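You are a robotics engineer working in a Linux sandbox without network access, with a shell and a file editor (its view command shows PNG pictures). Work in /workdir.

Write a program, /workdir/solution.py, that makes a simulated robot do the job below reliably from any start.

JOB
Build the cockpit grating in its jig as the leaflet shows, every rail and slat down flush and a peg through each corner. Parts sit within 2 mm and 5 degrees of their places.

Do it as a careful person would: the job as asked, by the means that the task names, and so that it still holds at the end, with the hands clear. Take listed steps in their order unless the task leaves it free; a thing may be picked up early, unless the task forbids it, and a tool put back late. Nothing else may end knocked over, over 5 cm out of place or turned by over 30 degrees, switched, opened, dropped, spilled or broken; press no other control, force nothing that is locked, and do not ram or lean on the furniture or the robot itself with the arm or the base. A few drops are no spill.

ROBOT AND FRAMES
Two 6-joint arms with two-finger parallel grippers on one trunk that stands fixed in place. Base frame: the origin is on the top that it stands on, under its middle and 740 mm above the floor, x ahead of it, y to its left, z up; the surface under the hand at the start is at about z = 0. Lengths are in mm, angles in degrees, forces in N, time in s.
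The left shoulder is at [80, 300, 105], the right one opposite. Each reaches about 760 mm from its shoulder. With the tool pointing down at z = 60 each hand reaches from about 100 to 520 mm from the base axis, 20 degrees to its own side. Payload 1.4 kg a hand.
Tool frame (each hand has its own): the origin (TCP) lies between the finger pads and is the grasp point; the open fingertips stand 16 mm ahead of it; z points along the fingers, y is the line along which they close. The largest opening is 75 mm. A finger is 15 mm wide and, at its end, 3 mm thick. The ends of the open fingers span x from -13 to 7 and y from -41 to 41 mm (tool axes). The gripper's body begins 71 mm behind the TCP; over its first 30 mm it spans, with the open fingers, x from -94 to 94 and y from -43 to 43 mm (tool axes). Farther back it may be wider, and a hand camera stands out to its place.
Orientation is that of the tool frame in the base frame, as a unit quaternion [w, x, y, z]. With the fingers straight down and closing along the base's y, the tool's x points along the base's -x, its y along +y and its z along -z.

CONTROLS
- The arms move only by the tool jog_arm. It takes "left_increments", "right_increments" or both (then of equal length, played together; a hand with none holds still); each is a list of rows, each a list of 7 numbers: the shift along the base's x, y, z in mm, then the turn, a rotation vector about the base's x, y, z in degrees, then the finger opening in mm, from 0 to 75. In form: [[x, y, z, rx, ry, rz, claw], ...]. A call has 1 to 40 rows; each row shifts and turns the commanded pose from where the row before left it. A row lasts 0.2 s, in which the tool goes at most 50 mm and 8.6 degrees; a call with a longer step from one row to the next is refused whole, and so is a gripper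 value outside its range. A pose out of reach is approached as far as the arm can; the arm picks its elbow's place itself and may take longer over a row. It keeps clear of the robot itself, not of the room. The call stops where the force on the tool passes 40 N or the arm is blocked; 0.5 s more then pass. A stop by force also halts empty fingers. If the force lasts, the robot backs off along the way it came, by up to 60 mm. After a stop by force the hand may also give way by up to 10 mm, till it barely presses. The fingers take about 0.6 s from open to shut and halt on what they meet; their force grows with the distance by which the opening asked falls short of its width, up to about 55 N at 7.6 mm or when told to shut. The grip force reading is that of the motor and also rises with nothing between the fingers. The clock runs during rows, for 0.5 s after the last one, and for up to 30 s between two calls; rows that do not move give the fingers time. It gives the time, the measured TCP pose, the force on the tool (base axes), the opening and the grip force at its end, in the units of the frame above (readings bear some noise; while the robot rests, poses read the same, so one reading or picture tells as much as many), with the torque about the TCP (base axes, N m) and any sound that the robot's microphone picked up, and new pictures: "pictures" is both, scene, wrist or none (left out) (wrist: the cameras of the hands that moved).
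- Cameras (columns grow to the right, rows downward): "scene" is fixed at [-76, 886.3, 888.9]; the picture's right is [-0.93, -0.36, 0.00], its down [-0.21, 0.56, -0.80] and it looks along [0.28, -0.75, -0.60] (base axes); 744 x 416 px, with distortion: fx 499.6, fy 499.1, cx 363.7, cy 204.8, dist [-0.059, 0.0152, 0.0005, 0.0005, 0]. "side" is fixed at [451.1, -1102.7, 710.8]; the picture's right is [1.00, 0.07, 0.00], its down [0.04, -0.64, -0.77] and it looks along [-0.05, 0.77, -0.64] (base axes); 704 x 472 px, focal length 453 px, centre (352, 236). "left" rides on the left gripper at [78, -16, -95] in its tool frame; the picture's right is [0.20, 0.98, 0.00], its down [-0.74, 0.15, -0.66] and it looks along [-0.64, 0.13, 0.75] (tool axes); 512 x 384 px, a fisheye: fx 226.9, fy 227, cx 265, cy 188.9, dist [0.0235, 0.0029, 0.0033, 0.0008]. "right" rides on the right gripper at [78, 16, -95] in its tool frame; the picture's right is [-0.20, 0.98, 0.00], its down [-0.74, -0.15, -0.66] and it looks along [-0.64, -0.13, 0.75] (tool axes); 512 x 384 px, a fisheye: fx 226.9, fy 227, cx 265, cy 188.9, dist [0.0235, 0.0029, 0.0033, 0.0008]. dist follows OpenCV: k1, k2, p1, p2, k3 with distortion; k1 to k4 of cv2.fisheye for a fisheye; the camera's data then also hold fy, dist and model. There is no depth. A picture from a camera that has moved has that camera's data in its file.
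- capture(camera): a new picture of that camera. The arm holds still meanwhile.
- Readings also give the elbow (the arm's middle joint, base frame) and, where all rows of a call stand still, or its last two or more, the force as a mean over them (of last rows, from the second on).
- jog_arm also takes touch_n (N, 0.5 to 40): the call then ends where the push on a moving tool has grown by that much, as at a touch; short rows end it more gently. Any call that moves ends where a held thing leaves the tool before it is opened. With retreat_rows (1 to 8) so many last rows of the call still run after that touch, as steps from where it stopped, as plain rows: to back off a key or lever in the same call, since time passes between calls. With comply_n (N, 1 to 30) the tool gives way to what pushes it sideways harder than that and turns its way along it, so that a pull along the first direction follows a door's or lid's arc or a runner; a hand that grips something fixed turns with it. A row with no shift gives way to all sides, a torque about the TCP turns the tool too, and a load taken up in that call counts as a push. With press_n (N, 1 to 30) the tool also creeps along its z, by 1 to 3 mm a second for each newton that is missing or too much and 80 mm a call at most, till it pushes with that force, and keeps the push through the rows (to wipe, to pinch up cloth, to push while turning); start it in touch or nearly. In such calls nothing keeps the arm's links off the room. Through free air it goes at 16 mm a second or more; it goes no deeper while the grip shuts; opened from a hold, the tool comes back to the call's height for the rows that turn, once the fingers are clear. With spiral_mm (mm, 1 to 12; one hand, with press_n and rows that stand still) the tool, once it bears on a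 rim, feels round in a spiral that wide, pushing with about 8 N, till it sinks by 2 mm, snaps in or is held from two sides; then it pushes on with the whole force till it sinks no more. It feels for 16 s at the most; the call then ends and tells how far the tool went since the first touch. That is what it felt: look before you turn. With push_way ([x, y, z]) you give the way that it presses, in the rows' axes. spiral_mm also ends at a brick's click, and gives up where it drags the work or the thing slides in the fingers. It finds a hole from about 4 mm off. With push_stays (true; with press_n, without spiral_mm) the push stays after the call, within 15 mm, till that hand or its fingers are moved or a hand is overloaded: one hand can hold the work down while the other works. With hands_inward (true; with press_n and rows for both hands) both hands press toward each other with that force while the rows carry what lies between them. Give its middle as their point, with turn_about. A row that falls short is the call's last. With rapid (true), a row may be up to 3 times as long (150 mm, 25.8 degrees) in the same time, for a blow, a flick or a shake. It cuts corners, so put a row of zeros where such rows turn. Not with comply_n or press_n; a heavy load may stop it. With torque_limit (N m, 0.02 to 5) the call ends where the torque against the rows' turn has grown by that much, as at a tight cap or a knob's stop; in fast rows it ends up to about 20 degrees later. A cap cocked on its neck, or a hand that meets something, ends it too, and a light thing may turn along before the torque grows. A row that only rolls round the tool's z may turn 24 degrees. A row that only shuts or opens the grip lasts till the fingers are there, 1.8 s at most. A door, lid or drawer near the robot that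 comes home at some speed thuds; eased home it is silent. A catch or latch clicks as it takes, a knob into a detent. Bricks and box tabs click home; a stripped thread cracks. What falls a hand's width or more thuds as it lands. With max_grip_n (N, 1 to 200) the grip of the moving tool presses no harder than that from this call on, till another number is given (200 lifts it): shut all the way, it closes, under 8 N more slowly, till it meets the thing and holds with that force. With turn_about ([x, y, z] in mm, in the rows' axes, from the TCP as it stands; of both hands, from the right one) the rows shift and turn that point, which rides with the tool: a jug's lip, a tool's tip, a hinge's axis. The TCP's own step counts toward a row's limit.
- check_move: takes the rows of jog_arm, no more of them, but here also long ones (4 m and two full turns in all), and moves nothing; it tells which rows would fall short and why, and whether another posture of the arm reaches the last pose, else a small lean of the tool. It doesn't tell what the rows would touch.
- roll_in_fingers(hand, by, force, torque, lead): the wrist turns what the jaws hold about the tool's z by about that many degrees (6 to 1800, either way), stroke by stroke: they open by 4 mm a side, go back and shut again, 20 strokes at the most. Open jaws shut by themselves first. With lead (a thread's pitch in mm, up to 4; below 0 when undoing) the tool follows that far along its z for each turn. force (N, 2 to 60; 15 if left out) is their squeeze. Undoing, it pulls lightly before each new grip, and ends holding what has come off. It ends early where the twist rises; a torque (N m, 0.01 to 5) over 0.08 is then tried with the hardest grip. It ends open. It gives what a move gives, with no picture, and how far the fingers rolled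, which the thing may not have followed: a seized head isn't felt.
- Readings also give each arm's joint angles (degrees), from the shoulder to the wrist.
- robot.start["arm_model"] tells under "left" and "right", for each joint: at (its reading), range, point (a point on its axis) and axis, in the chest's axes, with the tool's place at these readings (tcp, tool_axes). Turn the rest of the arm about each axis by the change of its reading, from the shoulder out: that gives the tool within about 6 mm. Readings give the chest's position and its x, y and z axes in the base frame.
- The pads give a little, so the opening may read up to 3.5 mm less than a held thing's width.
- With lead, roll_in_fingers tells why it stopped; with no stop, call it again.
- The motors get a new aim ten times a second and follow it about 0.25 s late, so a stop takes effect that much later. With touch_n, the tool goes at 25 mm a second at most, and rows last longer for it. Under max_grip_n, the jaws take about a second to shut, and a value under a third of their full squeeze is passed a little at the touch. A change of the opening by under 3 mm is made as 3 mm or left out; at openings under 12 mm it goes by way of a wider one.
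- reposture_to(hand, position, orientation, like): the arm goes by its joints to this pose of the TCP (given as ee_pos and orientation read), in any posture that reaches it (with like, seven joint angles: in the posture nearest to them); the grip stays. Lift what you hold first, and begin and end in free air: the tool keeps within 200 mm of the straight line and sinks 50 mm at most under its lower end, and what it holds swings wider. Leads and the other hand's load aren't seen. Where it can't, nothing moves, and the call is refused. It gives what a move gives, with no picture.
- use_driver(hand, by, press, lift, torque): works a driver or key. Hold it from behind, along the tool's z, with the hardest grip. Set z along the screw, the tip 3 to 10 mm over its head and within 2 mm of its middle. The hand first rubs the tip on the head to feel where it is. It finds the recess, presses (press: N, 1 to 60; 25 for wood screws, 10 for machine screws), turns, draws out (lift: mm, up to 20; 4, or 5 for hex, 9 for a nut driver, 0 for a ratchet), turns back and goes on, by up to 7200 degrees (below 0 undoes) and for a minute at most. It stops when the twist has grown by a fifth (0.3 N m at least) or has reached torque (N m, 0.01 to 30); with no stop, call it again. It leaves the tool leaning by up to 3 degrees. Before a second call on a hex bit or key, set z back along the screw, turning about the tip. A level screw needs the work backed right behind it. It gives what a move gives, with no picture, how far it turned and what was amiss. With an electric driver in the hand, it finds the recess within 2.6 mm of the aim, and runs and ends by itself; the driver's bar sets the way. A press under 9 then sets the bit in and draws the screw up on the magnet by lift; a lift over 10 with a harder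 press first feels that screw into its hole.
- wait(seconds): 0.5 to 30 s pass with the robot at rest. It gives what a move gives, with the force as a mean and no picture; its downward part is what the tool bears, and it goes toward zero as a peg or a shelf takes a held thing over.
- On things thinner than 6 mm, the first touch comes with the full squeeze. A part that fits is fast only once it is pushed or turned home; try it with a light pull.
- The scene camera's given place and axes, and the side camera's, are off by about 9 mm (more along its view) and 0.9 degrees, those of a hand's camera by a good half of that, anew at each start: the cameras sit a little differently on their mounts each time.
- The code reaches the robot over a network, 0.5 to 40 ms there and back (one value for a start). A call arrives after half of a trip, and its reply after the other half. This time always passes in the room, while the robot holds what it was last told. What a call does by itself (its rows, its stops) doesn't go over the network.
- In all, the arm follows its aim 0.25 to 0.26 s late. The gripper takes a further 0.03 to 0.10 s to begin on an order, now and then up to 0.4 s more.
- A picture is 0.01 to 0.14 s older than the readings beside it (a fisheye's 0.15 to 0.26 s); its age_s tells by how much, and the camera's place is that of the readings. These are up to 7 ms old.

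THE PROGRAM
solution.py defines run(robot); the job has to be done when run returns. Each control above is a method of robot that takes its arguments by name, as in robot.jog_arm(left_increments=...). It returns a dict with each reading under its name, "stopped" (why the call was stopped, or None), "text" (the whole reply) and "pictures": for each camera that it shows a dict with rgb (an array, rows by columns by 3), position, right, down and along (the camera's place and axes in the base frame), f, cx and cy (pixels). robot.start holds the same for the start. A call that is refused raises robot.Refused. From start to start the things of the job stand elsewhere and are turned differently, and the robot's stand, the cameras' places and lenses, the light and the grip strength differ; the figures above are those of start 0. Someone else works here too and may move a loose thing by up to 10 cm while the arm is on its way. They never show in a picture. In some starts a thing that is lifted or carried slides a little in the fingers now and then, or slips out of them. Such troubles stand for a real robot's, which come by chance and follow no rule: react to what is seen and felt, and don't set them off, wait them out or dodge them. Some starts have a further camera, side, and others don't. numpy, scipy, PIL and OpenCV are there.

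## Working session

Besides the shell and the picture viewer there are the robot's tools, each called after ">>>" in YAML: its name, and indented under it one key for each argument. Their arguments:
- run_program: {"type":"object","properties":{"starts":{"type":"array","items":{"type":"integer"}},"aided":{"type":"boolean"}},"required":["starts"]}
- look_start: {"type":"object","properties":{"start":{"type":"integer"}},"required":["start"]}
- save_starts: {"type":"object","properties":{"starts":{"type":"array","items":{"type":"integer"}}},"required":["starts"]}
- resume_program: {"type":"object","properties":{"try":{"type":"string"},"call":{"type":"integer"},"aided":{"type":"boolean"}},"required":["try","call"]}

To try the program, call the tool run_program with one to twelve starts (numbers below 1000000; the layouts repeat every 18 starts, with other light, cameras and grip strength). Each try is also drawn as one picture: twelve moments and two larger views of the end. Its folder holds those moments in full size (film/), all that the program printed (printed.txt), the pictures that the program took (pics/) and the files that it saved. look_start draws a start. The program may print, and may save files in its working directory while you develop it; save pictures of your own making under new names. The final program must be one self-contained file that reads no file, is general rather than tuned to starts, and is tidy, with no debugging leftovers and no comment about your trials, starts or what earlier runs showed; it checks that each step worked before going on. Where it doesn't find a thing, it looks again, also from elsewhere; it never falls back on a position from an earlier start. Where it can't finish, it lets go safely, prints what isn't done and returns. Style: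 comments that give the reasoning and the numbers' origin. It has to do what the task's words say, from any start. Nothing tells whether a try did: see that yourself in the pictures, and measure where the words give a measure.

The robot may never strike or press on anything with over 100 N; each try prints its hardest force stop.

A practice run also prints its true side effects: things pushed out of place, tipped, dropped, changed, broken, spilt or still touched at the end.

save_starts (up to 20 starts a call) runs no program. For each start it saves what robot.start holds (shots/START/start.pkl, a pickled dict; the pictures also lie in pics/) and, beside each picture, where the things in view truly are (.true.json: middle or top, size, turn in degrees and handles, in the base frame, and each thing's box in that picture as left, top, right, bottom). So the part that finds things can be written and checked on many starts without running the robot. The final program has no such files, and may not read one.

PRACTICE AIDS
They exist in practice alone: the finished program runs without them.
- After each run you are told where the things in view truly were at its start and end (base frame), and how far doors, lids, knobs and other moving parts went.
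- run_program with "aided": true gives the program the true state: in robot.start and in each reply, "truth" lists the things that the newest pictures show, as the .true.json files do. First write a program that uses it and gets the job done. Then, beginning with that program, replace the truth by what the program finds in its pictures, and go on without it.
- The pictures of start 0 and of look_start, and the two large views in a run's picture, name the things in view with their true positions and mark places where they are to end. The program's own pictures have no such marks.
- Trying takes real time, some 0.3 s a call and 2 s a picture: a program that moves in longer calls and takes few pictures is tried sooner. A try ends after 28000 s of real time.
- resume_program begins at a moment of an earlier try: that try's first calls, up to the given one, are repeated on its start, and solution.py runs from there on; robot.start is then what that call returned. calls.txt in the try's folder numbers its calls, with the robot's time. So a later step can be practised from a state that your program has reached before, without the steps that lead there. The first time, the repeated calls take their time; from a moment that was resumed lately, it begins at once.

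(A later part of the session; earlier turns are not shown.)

```bash
cd /workdir && cat src/30_vision.py src/40_scene.py
```

```text
# ---------------------------------------------------------------- fitting shapes to pictures

class Lens:
    """A hand camera's fisheye."""

    def __init__(self, picture):
        self.focal = np.array([picture["f"], picture.get("fy", picture["f"])])
        self.centre = np.array([picture["cx"], picture["cy"]])
        self.series = np.r_[picture["dist"][3::-1], 1]

    def project(self, points):
        r = np.hypot(points[..., 0], points[..., 1]) + 1e-9
        t = np.arctan2(r, points[..., 2])
        return points[..., :2] * (t * np.polyval(self.series, t * t) / r)[..., None] * self.focal + self.centre

    def rays(self, pixels):
        a = (pixels - self.centre) / self.focal
        t = r = np.hypot(a[..., 0], a[..., 1]) + 1e-9
        for _ in range(5):
            t = r / np.polyval(self.series, t * t)
        return np.concatenate([a * (np.sin(t) / r)[..., None], np.cos(t)[..., None]], -1)


def sample(image, pixels):
    pixels = pixels.astype(np.float32)
    return cv2.remap(image, pixels[..., 0], pixels[..., 1], cv2.INTER_LINEAR, borderMode=cv2.BORDER_REPLICATE)


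def look_up(image, pixels):
    """As `sample`, for a list of any length."""
    padded = np.pad(pixels, ((0, 1000 - len(pixels) % 1000), (0, 0)))
    return sample(image, padded.reshape(-1, 1000, 2)).ravel()[:len(pixels)]


def tones(rgb):
    """Log brightness and two log colour ratios: steps in them don't depend on light or colour cast."""
    r, g, b = np.moveaxis(np.log(rgb + 8.0), -1, 0)
    return np.stack([(r + g + b) / 3, 1.5 * (r - g), 1.5 * (g - b)], -1)


def ramp(values, zero, one):
    return np.clip((values - zero) / (one - zero), 0, 1)


def cast(things, eye, rays):
    """For each ray the distance to what it meets, that face's place in the palette and the thing's index."""
    depth = np.where(rays[:, 2] < -1e-6, -eye[2] / np.minimum(rays[:, 2], -1e-6), 1e5)
    colour, owner = np.zeros(len(rays), int), np.full(len(rays), -1)
    for k, thing in enumerate(things):
        R, offset = thing.T[:3, :3], thing.centre - eye
        gap = offset @ offset - thing.radius ** 2
        near = np.flatnonzero(rays @ offset > np.sqrt(gap)) if gap > 0 else np.arange(len(rays))
        if len(near):
            hit, t, normal, material = thing.shape.cast((eye - thing.T[:3, 3]) @ R, rays[near] @ R)
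            hit = near[hit]
            # A thing believed to lie a little under the bench's top still covers it.
            front = t < depth[hit] + 8 * (owner[hit] < 0)
            hit, normal = hit[front], normal[front] @ R.T
            side = np.round(np.arctan2(normal[:, 1], normal[:, 0]) / (np.pi / 2)).astype(int) % 4
            face = np.where(normal[:, 2] > 0.5, 0, np.where(normal.any(1), 1 + side, 5))
            depth[hit], colour[hit], owner[hit] = t[front], material[front] * len(SHADES) + face, k
    return depth, colour, owner


def gripper_mask(lens, mount, opening, size):
    """The pixels that a hand's own fingers and body cover."""
    mask = np.zeros(size, np.uint8)

    def cover(corners):
        corners = np.array(corners, float)
        fine = corners[:, None, None] + (corners[None, :, None] - corners[:, None, None]) * np.linspace(0, 1, 5)[:, None]
        pixels = lens.project(apply(inverse(mount), fine.reshape(-1, 3)))
        cv2.fillConvexPoly(mask, cv2.convexHull(pixels.round().astype(np.int32)), 1)

    for side, k in itertools.product((-1, 1), range(len(FINGER) - 1)):
        cover([(x, side * (opening / 2 + y), z) for z, x0, x1, t in FINGER[k:k + 2] for x in (x0, x1) for y in (0, t)])
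    cover(list(itertools.product((2, -100), (-54, 54), (-58, -85))))
    cover(list(itertools.product((-10, -80), (-32, 32), (-85, -260))))
    return cv2.dilate(mask, np.ones((3, 3), np.uint8)) > 0


class Edges:
    """Points on the things' edges and, along each one's normal, the places where a picture matches it."""

    def choose(self, expected, tolerance):
        """Each point's best match near the expected shift: its shift, weight (0 to 1) and error."""
        weight = self.score * np.exp(-0.5 * ((self.shifts - expected[:, None]) / tolerance[:, None]) ** 2)
        best = np.arange(len(weight)), weight.argmax(1)
        return self.shifts[best], weight[best], self.errors[best]

    def agreement(self, thing):
        """The share of a thing's edges that the picture confirms, and how many there were to see."""
        own = (self.owner == self.things.index(thing)) & self.telling if thing in self.things else np.zeros(0, bool)
        return (float(self.weight[own].mean()), int(own.sum())) if own.any() else (0.0, 0)


class View:
    """A hand camera's picture, the arm's readings with it, and the pose the camera is believed to have."""
    ACROSS = np.arange(-3.75, 4, 0.5)                                  # a profile's pixels across an edge
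    WINDOW = np.exp(-0.5 * (np.arange(-3.5, 3.6, 0.5) / 2.2) ** 2)
    BLUR = 2.0                                                         # the cameras' blur, in half pixels
    CLOSE = 1.5                                                        # the reach of the last, finest pass

    def __init__(self, picture, calibration, q, way, opening):
        self.rgb, self.lens = picture["rgb"], Lens(picture)
        self.calibration, self.q, self.way, self.opening = calibration, q, way, opening
        self.palette, self.edges = PALETTE, None
        self.reset()

    def reset(self):
        """Take the camera's pose, and what its own hand hides, from the calibration as it stands."""
        self.T = self.calibration.camera(self.q, self.way)
        self.hidden = gripper_mask(self.lens, self.calibration.mount(), self.opening, self.rgb.shape[:2])
        v, u = np.indices(self.hidden.shape)
        # The fisheye's picture ends in a circle of about 262 pixels.
        usable = ~self.hidden & (np.hypot(u - self.lens.centre[0], v - self.lens.centre[1]) < 258)
        usable = np.pad(usable[2:-2, 2:-2], 2).astype(np.uint8)
        self.free = cv2.distanceTransform(usable, cv2.DIST_L2, 3)

    def stuff(self):
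        """For each pixel how much it looks like bench, any wood, teak, pale wood and paper (0 to 255).

        The fingers are neutral grey, which takes out the colour cast. Against them the two colour
        ratios sum to -0.35 on the bench, 0.5 on pale wood and 1.0 on teak, and pale wood has the
        second above the first by 0.16.
        """
        tone = tones(cv2.GaussianBlur(self.rgb.astype(np.float32), (0, 0), 0.6))
        light, a, b = np.moveaxis(tone, -1, 0)
        grey = np.median(tone[self.hidden & (light > 2.8) & (light < 4.5)], axis=0)
        warmth, yellow = a + b - grey[1] - grey[2], cv2.blur(b - a - grey[2] + grey[1], (3, 3))
        bench, wood, teak = ramp(warmth, -0.08, -0.22), ramp(warmth, 0.03, 0.42), ramp(warmth, 0.6, 0.85)
        pale = wood * ramp(yellow, 0.05, 0.12) * (1 - teak)
        paper = (1 - bench) * ramp(warmth, 0.35, 0.2) * ramp(light - grey[0], 0.65, 0.95)
        paper = cv2.morphologyEx(paper, cv2.MORPH_CLOSE, np.ones((25, 25), np.uint8))
        return (np.stack([bench, wood, teak, pale, paper]) * 255).astype(np.uint8)

    @property
    def eye(self):
        return self.T[:3, 3]

    def project(self, points):
        return self.lens.project((points - self.eye) @ self.T[:3, :3])

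    def rays(self, pixels):
        return self.lens.rays(pixels) @ self.T[:3, :3].T

    def margin(self, pixels):
        """How many pixels these places lie from anything that can't be used."""
        u, v = np.moveaxis(pixels.round().astype(int), -1, 0)
        return self.free[v.clip(0, self.free.shape[0] - 1), u.clip(0, self.free.shape[1] - 1)]

    def sight_of(self, thing):
        """How well the view can show a thing: the share of it in the picture, over its distance squared."""
        points = apply(thing.T, thing.shape.skin())
        return np.mean((self.margin(self.project(points)) > 3) * 300 ** 2 / ((points - self.eye) ** 2).sum(1))

    def visible_edges(self, targets, things):
        found = [[], [], [], []]
        for k, thing in enumerate(targets):
            points, tangents, setback = thing.shape.edges(apply(inverse(thing.T), self.eye))
            R = thing.T[:3, :3]
            for column, part in zip(found, (apply(thing.T, points), tangents @ R.T, setback @ R.T, [k] * len(points))):
                column.append(part)
        points, tangents, setback, owner = map(np.concatenate, found)
        pixels, distance = self.project(points), np.linalg.norm(points - self.eye, axis=1)
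        seen = self.margin(pixels) > 3
        seen[seen] = cast(things, self.eye, unit(points[seen] - self.eye))[0] > distance[seen] - 1 - 9 * (points[seen, 2] < 0)
        slopes = np.stack([self.project(points + 0.01 * e) - pixels for e in np.eye(3)], -1) / 0.01
        along = np.einsum("nij,nj->ni", slopes, tangents)
        # Edges seen end-on say nothing; of the rest one per 2.5 pixels and direction is enough.
        seen &= np.linalg.norm(along, axis=1) * distance > 0.3 * self.lens.focal[0]
        direction = np.round(np.arctan2(along[:, 1], along[:, 0]) / (np.pi / 3)) % 3
        cell = np.where(seen, np.c_[pixels // 2.5, direction].astype(int) @ [3000, 3, 1], -1)
        keep = np.unique(cell, return_index=True)[1]
        keep = keep[seen[keep]]
        e = Edges()
        e.things, e.points, e.owner, e.uv, e.along = list(targets), points[keep], owner[keep], pixels[keep], unit(along[keep])
        e.normal = e.along[:, ::-1] * [-1, 1]
        e.slope = np.einsum("ni,nij->nj", e.normal, slopes[keep])
        e.setback = (e.slope * setback[keep]).sum(1)
        return e

    def measure(self, e, things, reach):
        """Draw the profile expected across each edge and look for it within `reach` pixels."""
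        def line(steps):
            return e.uv[:, None] + e.normal[:, None] * steps[:, None]

        e.reach = reach
        e.colours = cast(things, self.eye, self.rays(line(self.ACROSS).reshape(-1, 2)))[1].reshape(len(e.uv), -1)
        pixels = line(np.arange(-3.75 - reach, 4 + reach, 0.5))
        image = self.rgb.astype(np.float32)
        profile = sum(sample(image, pixels + a * e.along[:, None]) for a in (-1.2, 0, 1.2)) / 3
        e.profile = gaussian_filter1d(profile, 1.0, axis=1, mode="nearest")
        seen = np.diff(tones(e.profile), axis=1)
        paint = self.palette[e.colours]
        if reach <= self.CLOSE:
            # Soft shadows bias a match, so once the edge is found each side takes the colour it shows.
            half, skip = len(self.ACROSS) // 2, int(2 * reach)
            for side in (1, -1):
                colours = e.colours[:, ::side][:, :half]
                run = np.cumprod(colours == colours[:, :1], axis=1) > 0
                shown = e.profile[:, ::side][:, skip + 1:skip + 3].mean(1, keepdims=True)
                np.copyto(paint[:, ::side][:, :half], shown, where=(run & run[:, 5:6])[..., None])
        drawn = np.diff(tones(gaussian_filter1d(paint, self.BLUR, axis=1, mode="nearest")), axis=1)

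        size = len(self.WINDOW)
        product = np.einsum("nscu,nuc->ns", sliding_window_view(seen, size, axis=1), drawn * self.WINDOW[:, None])
        seen_power = sliding_window_view((seen * seen).sum(2), size, axis=1) @ self.WINDOW
        drawn_power = ((drawn * drawn).sum(2) @ self.WINDOW + 1e-9)[:, None]
        # 4e-4 is the power that grain alone gives a profile.
        likeness = product / np.sqrt(drawn_power * (seen_power + 4e-4))
        steps = np.arange(-reach, reach + 0.1, 0.5)
        likeness[self.margin(line(steps)) < 2.5] = 0
        e.telling = drawn_power[:, 0] > 1e-3
        a, b, c = likeness[:, :-2], likeness[:, 1:-1], likeness[:, 2:]
        peak = (b >= a) & (b > c) & (b > 0.5) & e.telling[:, None]
        gain = np.maximum(product / drawn_power, 1e-3)[:, 1:-1]
        e.shifts = steps[1:-1] + peak * 0.25 * (a - c) / np.minimum(a - 2 * b + c, -1e-6) - e.setback[:, None]
        e.score = peak * np.clip((b - 0.45) / 0.45, 0, 1) * np.minimum(1, np.minimum(1.7 * gain, 2.5 / gain))
        e.errors = np.sqrt(0.3 ** 2 + 5e-4 / np.minimum(drawn_power, seen_power[:, 1:-1] + 1e-6))

    def learn_colours(self, e, shifts):
        """Fit the palette to the matched profiles, since the faces' shades depend on the light."""
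        good = np.flatnonzero(e.weight > 0.3)
        if len(good) < 20:
            return
        first = np.round((shifts + e.setback + e.reach)[good] * 2).astype(int).clip(0, int(4 * e.reach))
        seen = e.profile[good[:, None], first[:, None] + np.arange(len(self.ACROSS))][:, 2:-2].reshape(-1, 3)
        mix = gaussian_filter1d(np.eye(len(PALETTE), dtype=np.float32)[e.colours[good]], self.BLUR, axis=1, mode="nearest")
        mix = mix[:, 2:-2].reshape(-1, len(PALETTE))
        usual = PALETTE * seen.mean(0) / (mix @ PALETTE).mean(0)
        self.palette = np.maximum(np.linalg.solve(mix.T @ mix + 8 * np.eye(len(usual)), mix.T @ seen + 8 * usual), 5)

    def best_fit(self, targets, covariance, things, riders=(), tries=1):
        """Fit from the believed poses and from others that are likely too, and keep the best."""
        items = [self, *targets]
        before, fits = [item.T for item in items], []
        draws = np.random.default_rng(0).normal(size=(tries, len(covariance))) @ np.linalg.cholesky(covariance).T
        draws[:2] = 0
        for k, start in enumerate(draws):
            edges = self.fit(targets, covariance, things, riders, start, 1.2 if k else 2.5)
            if edges:
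                fits.append((edges.support, edges, [item.T for item in items]))
            for item, T in zip(items, before):
                item.T = T
        _, edges, after = max(fits, key=lambda fit: fit[0], default=(0, None, before))
        for item, T in zip(items, after):
            item.T = T
        return edges

    def fit(self, targets, covariance, things, riders, start, deviations):
        """Move the camera and the targets till their edges match the picture.

        `covariance` is that of the twists of camera and targets, in this order; the edges are
        sought within so many of its deviations at first. Riders move along with the camera. Returns the edges, with
        the twists and their new covariance, or None if nothing is in view.
        """
        def advance(twists):
            middles = [self.eye] + [thing.centre for thing in targets]
            moves = [motion(twist, middle) for twist, middle in zip(twists.reshape(-1, 6), middles)]
            for item, move in zip([self, *targets], moves):
                item.T = (moves[0] @ move if item in riders else move) @ item.T

        prior = np.linalg.inv(covariance)
        total, reach = start.copy(), None
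        advance(start)
        while reach != self.CLOSE:
            e = self.visible_edges(targets, things)
            if len(e.points) < 4:
                return None
            J = np.zeros((len(e.points), len(prior)))
            J[:, :6] = -np.c_[np.cross(e.points - self.eye, e.slope), e.slope]
            for k, thing in enumerate(targets):
                own = e.owner == k
                J[own, 6 * k + 6:6 * k + 12] = np.c_[np.cross(e.points[own] - thing.centre, e.slope[own]), e.slope[own]]
                if thing in riders:
                    J[own, :6] = 0
            if reach is None:
                variance = ((J @ covariance) * J).sum(1)
                counts = np.bincount(e.owner, minlength=len(targets))
                far = np.clip(deviations * np.sqrt(np.bincount(e.owner, variance, len(targets)) / (counts + 1)), 4, 28)
                reach = np.ceil(far.max())
            else:
                reach = max(np.floor(0.6 * reach), 2.5) if reach > 2.5 else self.CLOSE
            self.measure(e, things, reach)
            step, limit = np.zeros(len(prior)), np.minimum(reach, far[e.owner])
            for tolerance in np.geomspace(np.maximum(0.6 * limit, 1), np.maximum(0.15 * limit, 0.8), 7):
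                shifts, e.weight, errors = e.choose(J @ step, tolerance)
                # Neighbouring points err alike, so six of them count as one.
                weights = e.weight / (errors ** 2 + (0.25 * tolerance) ** 2) / 6
                information = (J.T * weights) @ J + prior
                step = np.linalg.solve(information, J.T @ (weights * shifts) - prior @ total)
            total += step
            advance(step)
            if reach > self.CLOSE:
                edges = e
                if reach <= 5:
                    self.learn_colours(e, shifts)
        edges.twists, edges.covariance = total, np.linalg.inv(information)
        edges.support = (edges.weight[edges.telling] - 0.3).sum() - total @ prior @ total / 2
        return edges


def find_fingertips(pictures, lens, mount, opening):
    """The pixels of both fingertips, or None.

    The fingers are dark and stay put in the picture, so the brightest of several
    pictures shows them as two clean wedges.
    """
    bright = np.max([cv2.GaussianBlur(rgb.max(2).astype(np.float32), (0, 0), 0.6) for rgb in pictures], axis=0)
    ahead, aside = np.meshgrid(np.arange(-34, 34, 0.25), np.arange(-30, 30, 0.25), indexing="ij")
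    tips = []
    for side in (-1, 1):
        points = (np.array([FINGER_APEX, FINGER_APEX + [0, 1.8, -16]]) + [0, opening / 2, 0]) * [1, side, 1]
        tip, root = lens.project(apply(inverse(mount), points))
        axis = unit(tip - root)
        pixels = tip + ahead[..., None] * axis + aside[..., None] * axis[::-1] * [-1, 1]
        patch = sample(bright, pixels)
        dark, light = np.percentile(patch[:20], 12), np.percentile(patch[-100:], 30)
        labels = cv2.connectedComponents((patch < (dark + light) / 2).astype(np.uint8))[1]
        if light < 1.4 * dark or not labels[:8].any():
            return None
        wedge = labels == np.bincount(labels[:8][labels[:8] > 0]).argmax()
        end = np.flatnonzero(wedge.any(1))[-1]
        # A fingertip is under 12 pixels wide.
        if not 10 < end < len(wedge) - 8 or wedge[end - 8].sum() > 48:
            return None
        tips.append(pixels[end - 8:end - 3][wedge[end - 8:end - 3]].mean(0) + 1.5 * axis)
    return np.array(tips)
# ---------------------------------------------------------------- what is believed about the bench

class Scene:
    """One Kalman filter over both arms' calibrations and the poses of all things at rest."""
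    # What the calibration leaves unexplained in a camera's pose, anew in each picture.
    JITTER = spread(0.12, 0.4)

    def __init__(self):
        self.calibrations = {hand: Calibration(hand) for hand in HANDS}
        self.things, self.bench = [], None
        self.P = np.diag(np.tile(Calibration.SPREAD, len(HANDS)) ** 2)

    def span(self, item):
        """Where a hand's or a thing's unknowns stand in the state."""
        size = len(Calibration.SPREAD)
        if item in HANDS:
            return np.arange(size) + size * HANDS.index(item)
        return np.arange(6) + size * len(HANDS) + 6 * self.things.index(item)

    def add(self, thing, doubt):
        self.things.append(thing)
        self.P = np.pad(self.P, (0, 6))
        self.loosen(thing, doubt)
        return thing

    def remove(self, thing):
        self.P = np.delete(np.delete(self.P, self.span(thing), 0), self.span(thing), 1)
        self.things.remove(thing)

    def loosen(self, thing, doubt):
        """Allow that the thing has moved by about this much."""
        self.P[self.span(thing), self.span(thing)] += doubt ** 2

    def doubt(self, thing):
        return np.sqrt(np.diag(self.P)[self.span(thing)])

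    def of_kind(self, *kinds):
        return [thing for thing in self.things if thing.kind in kinds]

    @property
    def jig(self):
        return next(iter(self.of_kind(JIG)), None)

    def absent(self, kind):
        return KIT[kind] - len(self.of_kind(kind))

    def step(self, change):
        for hand, calibration in self.calibrations.items():
            calibration.values += change[self.span(hand)]
        for thing in self.things:
            thing.T = motion(change[self.span(thing)], thing.centre) @ thing.T

    def measure(self, H, miss, noise):
        """The plain Kalman update for H @ state = miss."""
        gain = np.linalg.solve(H @ self.P @ H.T + np.diag(noise ** 2), H @ self.P).T
        self.step(gain @ miss)
        self.P -= gain @ H @ self.P
        self.P = (self.P + self.P.T) / 2

    def learn_mount(self, hand, lens, tips, opening):
        """The fingertips' pixels tie the camera to the fingers."""
        calibration = self.calibrations[hand]
        points = (FINGER_APEX + [0, opening / 2, 0]) * [[1, -1, 1], [1, 1, 1]]

        def pixels(values):
            return lens.project(apply(inverse(calibration.mount(values)), points)).ravel()

        H = np.zeros((4, len(self.P)))
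        steps = Calibration.SPREAD * 1e-3
        H[:, self.span(hand)] = np.array([pixels(calibration.values + step) - pixels(calibration.values)
                                          for step in np.diag(steps)]).T / steps
        self.measure(H, tips.ravel() - pixels(calibration.values), np.full(4, 0.7))

    def slopes(self, view, targets):
        """How the twists of the view's camera and of the targets follow from the state."""
        H = np.zeros((6 + 6 * len(targets), len(self.P)))
        H[:6, self.span(view.calibration.hand)] = view.calibration.camera_slopes(view.q, view.way)
        for k, thing in enumerate(targets):
            H[np.arange(6) + 6 * k + 6, self.span(thing)] = 1
        return H

    def place_roughly(self, view, thing, T, noise):
        """Learn that the view, with its pose as it stands, shows the thing about at T."""
        H = self.slopes(view, [thing])
        carried = np.r_[H[:3], H[3:6] + np.cross(H[:3].T, thing.centre - view.eye).T]
        self.measure(H[6:] - carried, twist_between(thing.T, T, thing.centre), noise)

    def observe(self, view, load=None, tries=1):
        """Fit a view, the load of its hand included, and learn from it if it bears the belief out."""
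        view.reset()
        targets = [thing for thing in self.things if view.sight_of(thing) > 0.02]
        riders = [load.thing] if load else []
        H = self.slopes(view, targets)
        prior = H @ self.P @ H.T
        prior[:6, :6] += np.diag(self.JITTER ** 2)
        n, joint = len(prior), prior
        if load:
            load.thing.T = view.T @ load.grasp
            turn = np.kron(np.eye(2), view.T[:3, :3])
            joint = block_diag(prior, turn @ load.doubt @ turn.T)
        before = [thing.T for thing in targets]
        view.edges = view.best_fit(targets + riders, joint, self.things + riders, riders, tries) if len(joint) > 6 else None
        for thing, T in zip(targets, before):
            thing.T = T
        if view.edges and view.edges.support > 0:
            gain = np.linalg.solve(prior, H @ self.P).T
            self.step(gain @ view.edges.twists[:n])
            self.P -= gain @ (prior - view.edges.covariance[:n, :n]) @ gain.T
            self.P = (self.P + self.P.T) / 2
            if load:
                load.grasp = inverse(view.T) @ load.thing.T
                load.doubt = turn.T @ view.edges.covariance[n:, n:] @ turn
            return True
        return False
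```

```bash
cd /workdir && cat src/45_search.py src/50_arm.py dev/y1.py dev/plib.py dev/lib.py dev/build.py
```

```text
# ---------------------------------------------------------------- finding things

IS_BENCH, IS_WOOD, IS_TEAK, IS_PALE, IS_PAPER = range(5)


class Chart:
    """A grid over all of the bench that the arms can reach."""
    LOW, HIGH = np.array([-250.0, -1150]), np.array([1000.0, 1150])

    def __init__(self, cell):
        self.cell = cell
        axes = [np.arange(a, b, cell) for a, b in zip(self.LOW, self.HIGH)]
        self.xy = np.stack(np.meshgrid(*axes, indexing="ij"), -1)
        self.size = self.xy.shape[:2]

    def index(self, points):
        cells = np.nan_to_num((points[..., :2] - self.LOW) / self.cell + 0.5).astype(int)
        return cells[..., 0].clip(0, self.size[0] - 1), cells[..., 1].clip(0, self.size[1] - 1)

    def outline(self, points):
        """The cells under the convex hull of these points."""
        mask = np.zeros(self.size, np.uint8)
        corners = ((points[:, :2] - self.LOW) / self.cell * 16)[:, ::-1].round().astype(np.int32)
        return cv2.fillConvexPoly(mask, cv2.convexHull(corners), 1, shift=4) > 0

    def grow(self, image, by):
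        size = 2 * round(by / self.cell) + 1
        disc = cv2.getStructuringElement(cv2.MORPH_ELLIPSE, (size, size))
        return cv2.dilate(image.astype(np.float32), disc).astype(image.dtype)

    def paint(self, views, stuff, heights, screens=()):
        """For each cell how much it looks like this stuff at all of these heights; 0.5 where unseen.

        What stands upright covers its cell at each height, whereas its slanted image beside the cell
        doesn't. Near views from above count most. Screens are tall things that hide the bench.
        """
        total, weights = np.zeros(self.size), np.zeros(self.size)
        for view in views:
            near = np.nonzero(np.hypot(*np.moveaxis(self.xy - view.eye[:2], -1, 0)) < 1.9 * view.eye[2])
            value, weight = 1.0, 1.0
            for z in heights:
                points = np.c_[self.xy[near], np.full(len(near[0]), z)]
                pixels = view.project(points)
                value = np.minimum(value, look_up(view.stuff[stuff], pixels) / 255)
                weight = weight * ramp(view.margin(pixels), 2, 6)
            distance = np.linalg.norm(points - view.eye, axis=1)
            if screens:
                weight *= cast(screens, view.eye, (points - view.eye) / distance[:, None])[2] < 0
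            weight *= (view.eye[2] / distance) ** 3 * (350 / distance) ** 2
            total[near] += weight * value
            weights[near] += weight
        return (total + 0.5e-3) / (weights + 1e-3)

    def match(self, layers, centres, template, angles):
        """Lay a template on each centre at each angle; the best score (0 to 1) of each, and its pose.

        A template's rows are x, y, layer and weight, which is negative where the layer is to be empty.
        """
        cells = np.flatnonzero(centres)
        weights = (template[:, 3] / np.abs(template[:, 3]).sum()).astype(np.float32)
        flat = np.array(layers, np.float32).ravel() - 0.5
        scores = np.zeros((len(angles), len(cells)))
        for row, angle in zip(scores, angles):
            steps = (template[:, :2] @ rot_z(angle)[:2, :2].T / self.cell).round()
            offsets = (steps @ [self.size[1], 1] + template[:, 2] * centres.size).astype(int)
            row += 0.5 + flat.take(cells[:, None] + offsets, mode="clip") @ weights
        places = np.c_[self.xy.reshape(-1, 2)[cells], 0 * cells]
        return scores.max(0), pose(rot_z(angles[scores.argmax(0)]), places)


def group(xs, ys, weight, layer=0):
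    """Rows of a template that share this weight."""
    points = np.array(list(itertools.product(xs, ys)), float)
    return np.c_[points, np.tile([layer, weight / len(points)], (len(points), 1))]


def oblong(length, width, gap):
    """The template of an oblong whose edges are tested `gap` inside and outside."""
    x, y, both = length / 2, width / 2, np.array([-1, 1])
    along, across = np.linspace(gap - x, x - gap, 14), np.linspace(gap - y, y - gap, 3)
    return np.concatenate([group(along, across, 0.3), group(along, both * (y + gap), -0.3),
                           *(group(both * (x + k * gap), across, -np.sign(k) * 0.1) for k in (-2.5, -1, 1, 2.5))])


def disc(radius):
    ring = Dowel.ring(np.arange(8) * np.pi / 4)[:, :2]
    return np.concatenate([np.c_[ring * radius * share, np.tile([0, weight], (8, 1))]
                           for share, weight in ((0, 0.5), (0.45, 1), (1.7, -1.2))])


def sight_jig(view):
    """How well one view shows the jig's board, and where it seems to lie."""
    chart = Chart(8.0)
    board = chart.paint([view], IS_PALE, [BOARD_TOP])
    centres = cv2.blur(board, (15, 15)) > 0.6
    if not centres.any():
        return 0.0, None
    scores, poses = chart.match([board], centres, oblong(*2 * SHAPES[JIG].hi[:2], 16), np.arange(-90, 90, 3) * DEG)
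    return scores.max(), poses[scores.argmax()]


def align_jig(view, T):
    """Tilt and shift the jig till its board covers the pale pixels, by breeding from the best draws.

    An uncalibrated camera is some degrees off, too far for the edges to be told from their neighbours'.
    """
    v, u = (k * 5 for k in np.nonzero(view.free[::5, ::5] > 3))
    rays = view.rays(np.c_[u, v])

    def inside(poses, rays):
        """How far within the board's outline each ray meets its plane."""
        eye, rays = apply(inverse(poses), view.eye)[..., None, :], rays @ poses[..., :3, :3]
        at = eye + rays * (BOARD_TOP - eye[..., 2:]) / np.minimum(rays[..., 2:], -1e-3)
        return (SHAPES[JIG].hi[:2] - np.abs(at[..., :2])).min(-1)

    near = np.abs(inside(T, rays)) < 60
    pale = view.stuff[IS_PALE][v[near], u[near]] / 255 - 0.4
    rng = np.random.default_rng(0)
    scale = spread(5, [20, 20, 25])
    mean, covariance = np.zeros(6), np.diag(scale ** 2)
    for _ in range(14):
        draws = rng.multivariate_normal(mean, covariance, 300)
        poses = T @ pose(rot_x(draws[:, 0]) @ rot_y(draws[:, 1]) @ rot_z(draws[:, 2]), draws[:, 3:])
        best = np.argsort(((draws / scale) ** 2).sum(1) - ramp(inside(poses, rays[near]), -5, 5) @ pale)[:45]
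        covariance = (draws[best] - mean).T @ (draws[best] - mean) / len(best)
        mean = draws[best].mean(0)
    return poses[best[0]]


ON_THE_BENCH = spread([0.03, 0.03, 2.5], [3, 3, 0.1])
# The pictures bear out 0.7 to 1 of the edges of a thing that is there, and up to 0.45 of one that isn't.
SURE = 0.55
LOG = []


def calibrate_on_jig(scene, views):
    """Find the jig and, from it, both arms' errors."""
    sightings = [sight_jig(view) for view in views]
    for k in np.argsort([-score for score, _ in sightings]):
        view, (score, T) = views[k], sightings[k]
        if score < 0.72:
            break
        T = align_jig(view, T)
        trial = Thing(JIG, T)
        if confirm(scene, [view], trial, spread(1.5, [4, 4, 10])) < 0.5:
            continue
        if not scene.jig:
            scene.add(Thing(JIG, pose(rot_z(heading(T)), T[:3, 3] * [1, 1, 0])), ON_THE_BENCH * [1, 1, 10, 30, 30, 1])
        jig = scene.jig
        seen = inverse(view.T) @ trial.T @ pose(rot_z(np.pi * (trial.T[:3, 0] @ jig.T[:3, 0] < 0)))
        for _ in range(2):
            view.reset()
            scene.place_roughly(view, jig, view.T @ seen, spread(2.0, 8.0))
        scene.observe(view, tries=2)


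def confirm(scene, views, thing, doubt):
    """Fit a supposed thing to the views that show it best; the share of its edges that they bear out."""
    covariance, matched, count = np.diag(doubt ** 2), 0.0, 0
    others = [other for other in scene.things if other.kind != JIG or thing.kind != JIG]
    for view in sorted(views, key=lambda view: -view.sight_of(thing))[:3]:
        T = view.T
        edges = view.best_fit([thing], block_diag(np.diag(spread(0.1, 0.7) ** 2), covariance), [*others, thing])
        view.T = T
        if edges:
            covariance = edges.covariance[6:, 6:]
            share, n = edges.agreement(thing)
            matched, count = matched + share * n, count + n
    return matched / (count + 5)


def find_leaflet(scene, views):
    """The card leans back, so its template has a row of points on each of several levels."""
    chart, levels = Chart(8.0), np.array([12, 60, 110, 160])
    layers = [chart.paint(views, IS_PAPER, [z]) for z in levels] + [chart.paint(views, IS_BENCH, [0])]
    half, back = SHAPES[LEAFLET].hi[1], levels * LEAFLET_LEAN[0, 2] / LEAFLET_LEAN[2, 2]
    along, beside = np.linspace(15 - half, half - 15, 12), np.array([-20 - half, 20 + half])
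    template = np.concatenate([group([x], ys, weight, k) for k, x in enumerate(back)
                               for ys, weight in ((along, 1), (beside, -0.7))]
                              + [group([-12], along, 1, len(levels)), group([12], along, -1, len(levels))])
    centres = (layers[0] > 0.5) & chart.grow(layers[-1] > 0.6, 30)
    if centres.any():
        scores, poses = chart.match(layers, centres, template, np.arange(0, 360, 3) * DEG)
        leaflet = Thing(LEAFLET, poses[scores.argmax()] @ LEAFLET_LEAN)
        if scores.max() > 0.68:
            confirm(scene, views, leaflet, spread(2, [6, 6, 3]))
            scene.add(leaflet, spread(1, 3))


def find_bench(scene, views):
    """The outline of the blue patch round the jig. The benches next to it hold wooden things too."""
    chart = Chart(8.0)
    blue = (chart.paint(views, IS_BENCH, [0], scene.of_kind(LEAFLET)) > 0.7) | chart.outline(scene.jig.corners)
    blue = ~chart.grow(~blue, 8)
    _, labels, stats, _ = cv2.connectedComponentsWithStats(blue.astype(np.uint8))
    largest = labels == 1 + stats[1:, cv2.CC_STAT_AREA].argmax()
    scene.bench = cv2.convexHull(chart.xy[largest].astype(np.float32))[:, 0]


def hole_is_dark(views, rack, x):
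    """An empty hole shows under half of the brightness of the wood beside it, a peg in it more."""
    points, trial = apply(rack.T, np.array([[x, 0, 20], [x - 14, 0, 20], [x + 14, 0, 20]])), Thing(PEG, rack.T @ shift(x))
    ratios, weights = [0.0], [0.05]
    for view in views:
        hole, *beside = look_up(view.rgb[..., 1], view.project(points)).astype(float)
        ratios.append(min(1, hole / max(*beside, 1)))
        weights.append(view.sight_of(trial) ** 3 * (view.margin(view.project(points)).min() > 3))
    LOG.append((trial,[-np.average(ratios, weights=weights)]))
    return np.average(ratios, weights=weights) < 0.55


def find_parts(scene, views):
    """Look for the things of the kit that are absent, in what the known ones leave unexplained.

    Returns the places where something wooden seems to be that couldn't be made out.
    """
    chart, screens, unclear = Chart(2.5), scene.of_kind(LEAFLET), []
    board, bench = chart.outline(scene.jig.corners), chart.outline(scene.bench)
    stops = np.any([chart.outline(apply(scene.jig.T, box_corners(lo, hi)))
                    for lo, hi in zip(SHAPES[JIG].los[1:], SHAPES[JIG].his[1:])], axis=0)

    def candidates(kinds, heights, least):
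        """Score, kind, size, place and the resting poses of that size, for all that matches a template."""
        layer = np.where(board, chart.paint(views, IS_TEAK, np.add(heights, BOARD_TOP)),
                         chart.paint(views, IS_WOOD, heights, screens))
        known = chart.grow(np.any([stops, ~bench] + [chart.outline(thing.corners) for thing in scene.things
                                                     if thing.kind != JIG], axis=0), 3)
        layer[known] = np.minimum(layer[known], 0.4)
        centres = (layer > 0.55) & ~known
        for kind in kinds if centres.any() else ():
            rests = resting_poses(kind)[:1] if max(heights) > BAR_HEIGHT else resting_poses(kind)[kind == PEG:]
            sizes = [tuple(np.ptp(Thing(kind, T).corners, axis=0)[:2].round()) for T in rests]
            for size in set(sizes):
                template = oblong(*size, 4.0 if size[1] > 15 else 3.0) if size[0] > size[1] else disc(size[0] / 2)
                scores, poses = chart.match([layer], centres, template, np.arange(0, 180, 2.5) * DEG)
                poses[:, 2, 3] = BOARD_TOP * board[centres]
                options = [T for T, own in zip(rests, sizes) if own == size]
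                yield from ((score, kind, size, T, options) for score, T in zip(scores, poses) if score > least)

    def search(kinds, heights, least, doubt):
        kinds = [kind for kind in kinds if scene.absent(kind)]
        found = sorted(candidates(kinds, heights, least), key=lambda entry: -entry[0]) if kinds else []
        while found:
            # All kinds and postures that explain this patch about as well are rivals for it.
            best, kind, _, T, options = found[0]
            patch, rivals = chart.grow(chart.outline(Thing(kind, T @ options[0]).corners), 5), {}
            here = [patch[chart.index(entry[3][:3, 3])] for entry in found]
            for score, kind, size, T, options in itertools.compress(found, here):
                if score > best - 0.05:
                    rivals.setdefault((kind, size), [Thing(kind, T @ rest) for rest in options])
            trials = sum(rivals.values(), [])
            shares = [confirm(scene, views, trial, doubt) + 0.04 * (trial.T[2, 2] > 0.9) for trial in trials]
            winner, sure = trials[np.argmax(shares)], max(shares) > SURE
            LOG.append((winner, sorted(shares)[::-1]))
            if sure:
                scene.add(winner, ON_THE_BENCH)
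            else:
                unclear.append(winner.centre)
            found = [entry for entry, inside in zip(found, here)
                     if scene.absent(entry[1]) and not (inside and (sure or entry[1:3] in rivals))]

    search((*BARS, RACK), (5, 15), 0.75, ON_THE_BENCH)
    for rack, x in itertools.product(scene.of_kind(RACK), RACK_HOLES):
        peg = Thing(PEG, rack.T @ shift(x, 0, RACK_FLOOR))
        if scene.absent(PEG) and all(other.distance(peg.centre[None]) > 3 for other in scene.of_kind(PEG)):
            if not hole_is_dark(views, rack, x):
                scene.add(peg, ON_THE_BENCH)
    search([PEG], (7, 17, 27), 0.68, 2 * ON_THE_BENCH)
    search([PEG], (6,), 0.75, ON_THE_BENCH * [1, 1, 4, 1, 1, 1])
    return [place for place in unclear if min(thing.distance(place[None]) for thing in scene.things) > 5]
# ---------------------------------------------------------------- driving an arm

class Arm:
    """One arm: what it was told, what it reads and what it holds.

    The joints are springs with dry friction. A joint that moves trails its `aim` by its
    friction, to which the weight of arm and load adds a `sag` that is learnt on the way.
    """
    FRICTION = np.array([0.3, 0.9, 0.7, 0.6, 0.4, 0.45]) * DEG
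    PLAY = 0.12 * DEG
    STIFFNESS = np.array([80, 80, 80, 10, 10, 10]) * 1e3           # N mm a radian, measured by pressing on the jig

    def __init__(self, robot, calibration):
        self.robot, self.calibration, self.hand = robot, calibration, calibration.hand
        self.reply = robot.start
        self.q = read_joints(self.reply, self.hand)
        self.aim, self.way, self.sag = self.q.copy(), np.zeros(6), np.zeros(6)
        self.claw, self.load = min(self.opening, 75.0), None

    @property
    def opening(self):
        return self.reply[self.hand + "_grip_width"]

    @property
    def tool(self):
        return self.calibration.tool(self.q, self.way)

    def play(self, aims, claw=None, **options):
        """Run one row for each of these commanded joint angles. False if the robot stopped short."""
        self.claw = self.claw if claw is None else float(claw)
        for first in range(0, len(aims), 40):
            chunk = aims[first:first + 40]
            poses = forward(self.hand, np.array([self.aim, *chunk]))
            twists = [twist_between(a, b, a[:3, 3]) for a, b in zip(poses, poses[1:])]
            rows = [[*twist[3:].tolist(), *(twist[:3] / DEG).tolist(), self.claw] for twist in twists]
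            self.reply = self.robot.jog_arm(**{self.hand + "_increments": rows}, **options)
            self.follow_backlash(chunk, read_joints(self.reply, self.hand))
            if self.reply["stopped"] or "out of reach" in self.reply["text"]:
                # The robot then goes on from where it is.
                self.aim = self.q.copy()
                return False
            self.aim = np.array(chunk[-1])
        return True

    def follow_backlash(self, aims, end):
        """Note the sense in which each joint moved last on its way to `end`."""
        trail = [self.q]
        for aim in aims[:-1]:
            trail.append(np.clip(trail[-1], aim - self.sag - 1.3 * self.FRICTION, aim - self.sag + 1.3 * self.FRICTION))
        for step in np.diff([*trail, end], axis=0):
            self.way = np.clip(self.way + step / self.PLAY, -1, 1)
        self.q = end

    def paced(self, points, stride):
        """Joint angles along a polyline, one for each row, eased at both ends."""
        points = np.array([self.q, *points])
        fine = np.concatenate([np.linspace(a, b, 8, endpoint=False) for a, b in zip(points, points[1:])] + [points[-1:]])
        poses = forward(self.hand, fine)
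        twists = np.array([twist_between(a, b, a[:3, 3]) for a, b in zip(poses, poses[1:])])
        # 6 degrees and 38 mm a row leave room under the limits for the lead over the friction.
        cost = np.maximum(np.linalg.norm(twists[:, 3:], axis=1) / stride, np.linalg.norm(twists[:, :3], axis=1) / (6.5 * DEG))
        along = np.r_[0, np.cumsum(cost + 1e-9)]
        pace = np.r_[0.4, np.ones(max(0, int(along[-1] - 0.5))), 0.75, 0.35]
        return np.array([np.interp(np.cumsum(pace) / pace.sum() * along[-1], along, joint) for joint in fine.T]).T

    def follow(self, points, stride=38.0, claw=None):
        """Go along a polyline of joint angles through free air, with each aim ahead by the friction."""
        aims, q, lead = [], self.q, self.aim - self.q
        for goal in self.paced(points, stride):
            moves = np.abs(goal - q) > 0.04 * DEG
            lead = np.where(moves, self.sag + self.FRICTION * np.sign(goal - q), lead)
            q = np.where(moves, goal, q)
            aims.append(q + lead)
        start, sense = self.q, np.sign(lead - self.sag)
        if not self.play(aims, claw):
            return False
        lag = self.aim - self.q
        moved = (np.abs(self.q - start) > 0.05 * DEG) & (self.way * sense > 0)
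        self.sag = np.where(moved, lag - self.FRICTION * sense, np.clip(self.sag, lag - self.FRICTION, lag + self.FRICTION))
        return True

    def strain(self, q, point, force):
        """What to add to an aim so that the hand, staying at q, pushes with this force at this point."""
        frames = links(self.hand, q)
        point = apply(frames[-1] @ inverse(self.calibration.tool(q)), point)
        return np.array([T[:3, axis] @ np.cross(point - T[:3, 3], force)
                         for T, axis in zip(frames, (2, 1, 1, 1, 0, 2))]) / self.STIFFNESS

    def picture(self):
        return self.robot.capture(camera=self.hand)["pictures"][self.hand]
import pickle,time
np.set_printoptions(precision=2,suppress=True,linewidth=220)
def P(*a):
    with open('out.txt','a') as f: print(*a,file=f)
def run(robot):
    scene=Scene();arms={h:Arm(robot,scene.calibrations[h]) for h in HANDS};shots=[];log=[]
    def shot(a,pic=None): shots.append(dict(hand=a.hand,q=a.q,way=a.way,opening=a.opening,picture=pic or a.picture()))
    def go(a,pts,stride=38,claw=None,tag=''):
        q0=a.q;sag=a.sag
        if not a.follow(pts,stride,claw): P('STOP',tag,a.reply['text'][-300:])
        log.append((a.hand,tag,q0,pts[-1],a.aim,a.q,sag))
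    for h,s in (('left',1),('right',-1)):
        a=arms[h];shot(a,robot.start['pictures'][h]);up=a.q.copy();up[1:4]=np.array([10,-8,-6])*DEG
        go(a,[up,np.array([80*s,-10,10,-10,0,0])*DEG])
    for h,s in (('left',1),('right',-1)):
        a=arms[h]
        for side,azs in ((1,(85,40,-5,-50)),(-1,(-45,0,45,90))):
            for k,az in enumerate(azs):
                q=np.array([az*s,10,-8,-6,36*side*s,-90*side*s])*DEG
                go(a,[q],tag='survey')
                if side==1 and k>=2:
                    a.play([a.aim],75);shot(a)
                a.play([a.aim],0);shot(a)
        go(a,[np.array([80*s,-10,10,-10,0,0])*DEG])
    pickle.dump(shots,open('survey.pkl','wb'))
    a=arms['right'];rng=np.random.default_rng(1)
    for r,az,tilt in ((230,-40,0),(400,-30,15),(620,-50,52)):
        R=rot_z(az*DEG);T=pose(R@rot_y(-tilt*DEG)@rot_z(rng.uniform(-1,1))@DOWN,ARM_BASE['right']*[1,1,0]+R@[r,0,140])
        J=lambda T:solve_joints('right',T)
        go(a,[J(T)],tag='come');q=J(shift(z=-30)@T);go(a,[q],10,tag='down')
        sense=np.array([1,-1,1,-1,1,1.])
        for step,rows,n in ((.2,1,18),(-.2,1,18),(1,2,4),(-1,2,4),(2.5,4,2),(-2.5,4,2)):
            for i in range(n):
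                q0=a.q;a.play(list(np.linspace(a.aim,a.aim+step*DEG*sense*[.5,1,1,1,1,1],rows+1)[1:]));log.append((a.hand,(r,step),q0,q0,a.aim,a.q,sense))
        go(a,[J(T)],15,tag='up')
    pickle.dump(log,open('log.pkl','wb'))
exec(open('/workdir/dev/lib.py').read())
import layouts
def load(n):
    f=sorted(glob.glob(f'/workdir/runs/02[23]_start{n}/survey.pkl'))[-1]
    scene=Scene();S=pickle.load(open(f,'rb'))
    return scene,[View(s['picture'],scene.calibrations[s['hand']],s['q'],s['way'],s['opening']) for s in S]
def boot(scene,views):
    for h in HANDS:
        own=[v for v in views if v.calibration.hand==h and v.opening>70];c=scene.calibrations[h]
        tips=find_fingertips([v.rgb for v in own],own[0].lens,c.mount(),own[0].opening)
        if tips is not None: scene.learn_mount(h,own[0].lens,tips,own[0].opening)
        else: print('NO TIPS',h)
    views[:]=[v for v in views if v.opening<70]
    for v in views: v.reset()
    t=time.time();calibrate_on_jig(scene,views);jig,=scene.of_kind(JIG)
    for v in sorted(views,key=lambda v:-v.sight_of(jig)): scene.observe(v,tries=2)
    for v in views: v.reset()
    print('jig',jig.T[:2,3],round(heading(jig.T)/DEG,1),['%.2f'%v.edges.agreement(jig)[0] for v in views if v.edges and v.edges.agreement(jig)[1]>50],round(time.time()-t))
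    return jig
def compare(scene,n):
    T=layouts.truth(n);left=[t for t in scene.things if t.kind in (*BARS,PEG)];ds=[]
    for t in T:
        c=[k for k in left if k.kind==t['name'] and np.linalg.norm(k.centre-t['centre'])<30]
        if not c: print('  MISSING',t['name'],t['centre'],t['yaw']);continue
        k=min(c,key=lambda k:np.linalg.norm(k.centre-t['centre']));left.remove(k);ds.append(k.centre-t['centre'])
        per=360 if 'rail' in k.kind else 180
        d=(heading(k.T)/DEG-t['yaw']+per/2)%per-per/2
        if k.T[2,2]<.9 or k.kind!=PEG and abs(d)>3: print('  WRONG',t['name'],t['centre'],t['yaw'],round(d),k.T[2,2].round(2))
    for k in left: print('  EXTRA',k.kind,k.centre)

def booted(n):
    scene,views=load(n);P,c,T=pickle.load(open(f'/workdir/dev/boot_{n}.pkl','rb'))
    scene.P=P;scene.things=[Thing(JIG,T)]
    for h in HANDS: scene.calibrations[h].values=c[h]
    views=[v for v in views if v.opening<70]
    for v in views: v.reset()
    return scene,views
import sys,glob,pickle,json,time
sys.path.insert(0,'/workdir/dev')
for _f in sorted(glob.glob('/workdir/src/*.py')): exec(compile(open(_f).read(),_f,'exec'))
np.set_printoptions(precision=2,suppress=True,linewidth=200)
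from mont import mont
def overlay(view,m,s=2):
    im=cv2.resize(view.rgb[:,:,::-1],None,fx=s,fy=s,interpolation=cv2.INTER_CUBIC)
    if m is not None:
        for (u,v),w,e in zip(m.uv,m.weight,m.telling):
            cv2.circle(im,(int((u+.5)*s*8-4),int((v+.5)*s*8-4)),8,(0,255,0) if w>.3 else (0,0,255) if e else (255,0,0),-1,cv2.LINE_AA,3)
    return im
import sys,glob
def source(): return '\n\n'.join(open(f).read().rstrip()+'\n' for f in sorted(glob.glob('/workdir/src/*.py')))
if __name__=='__main__':
    s=source()
    for f in sys.argv[1:]: s+='\n\n'+open(f).read()
    open('/workdir/solution.py','w').write(s);compile(s,'solution.py','exec')
```

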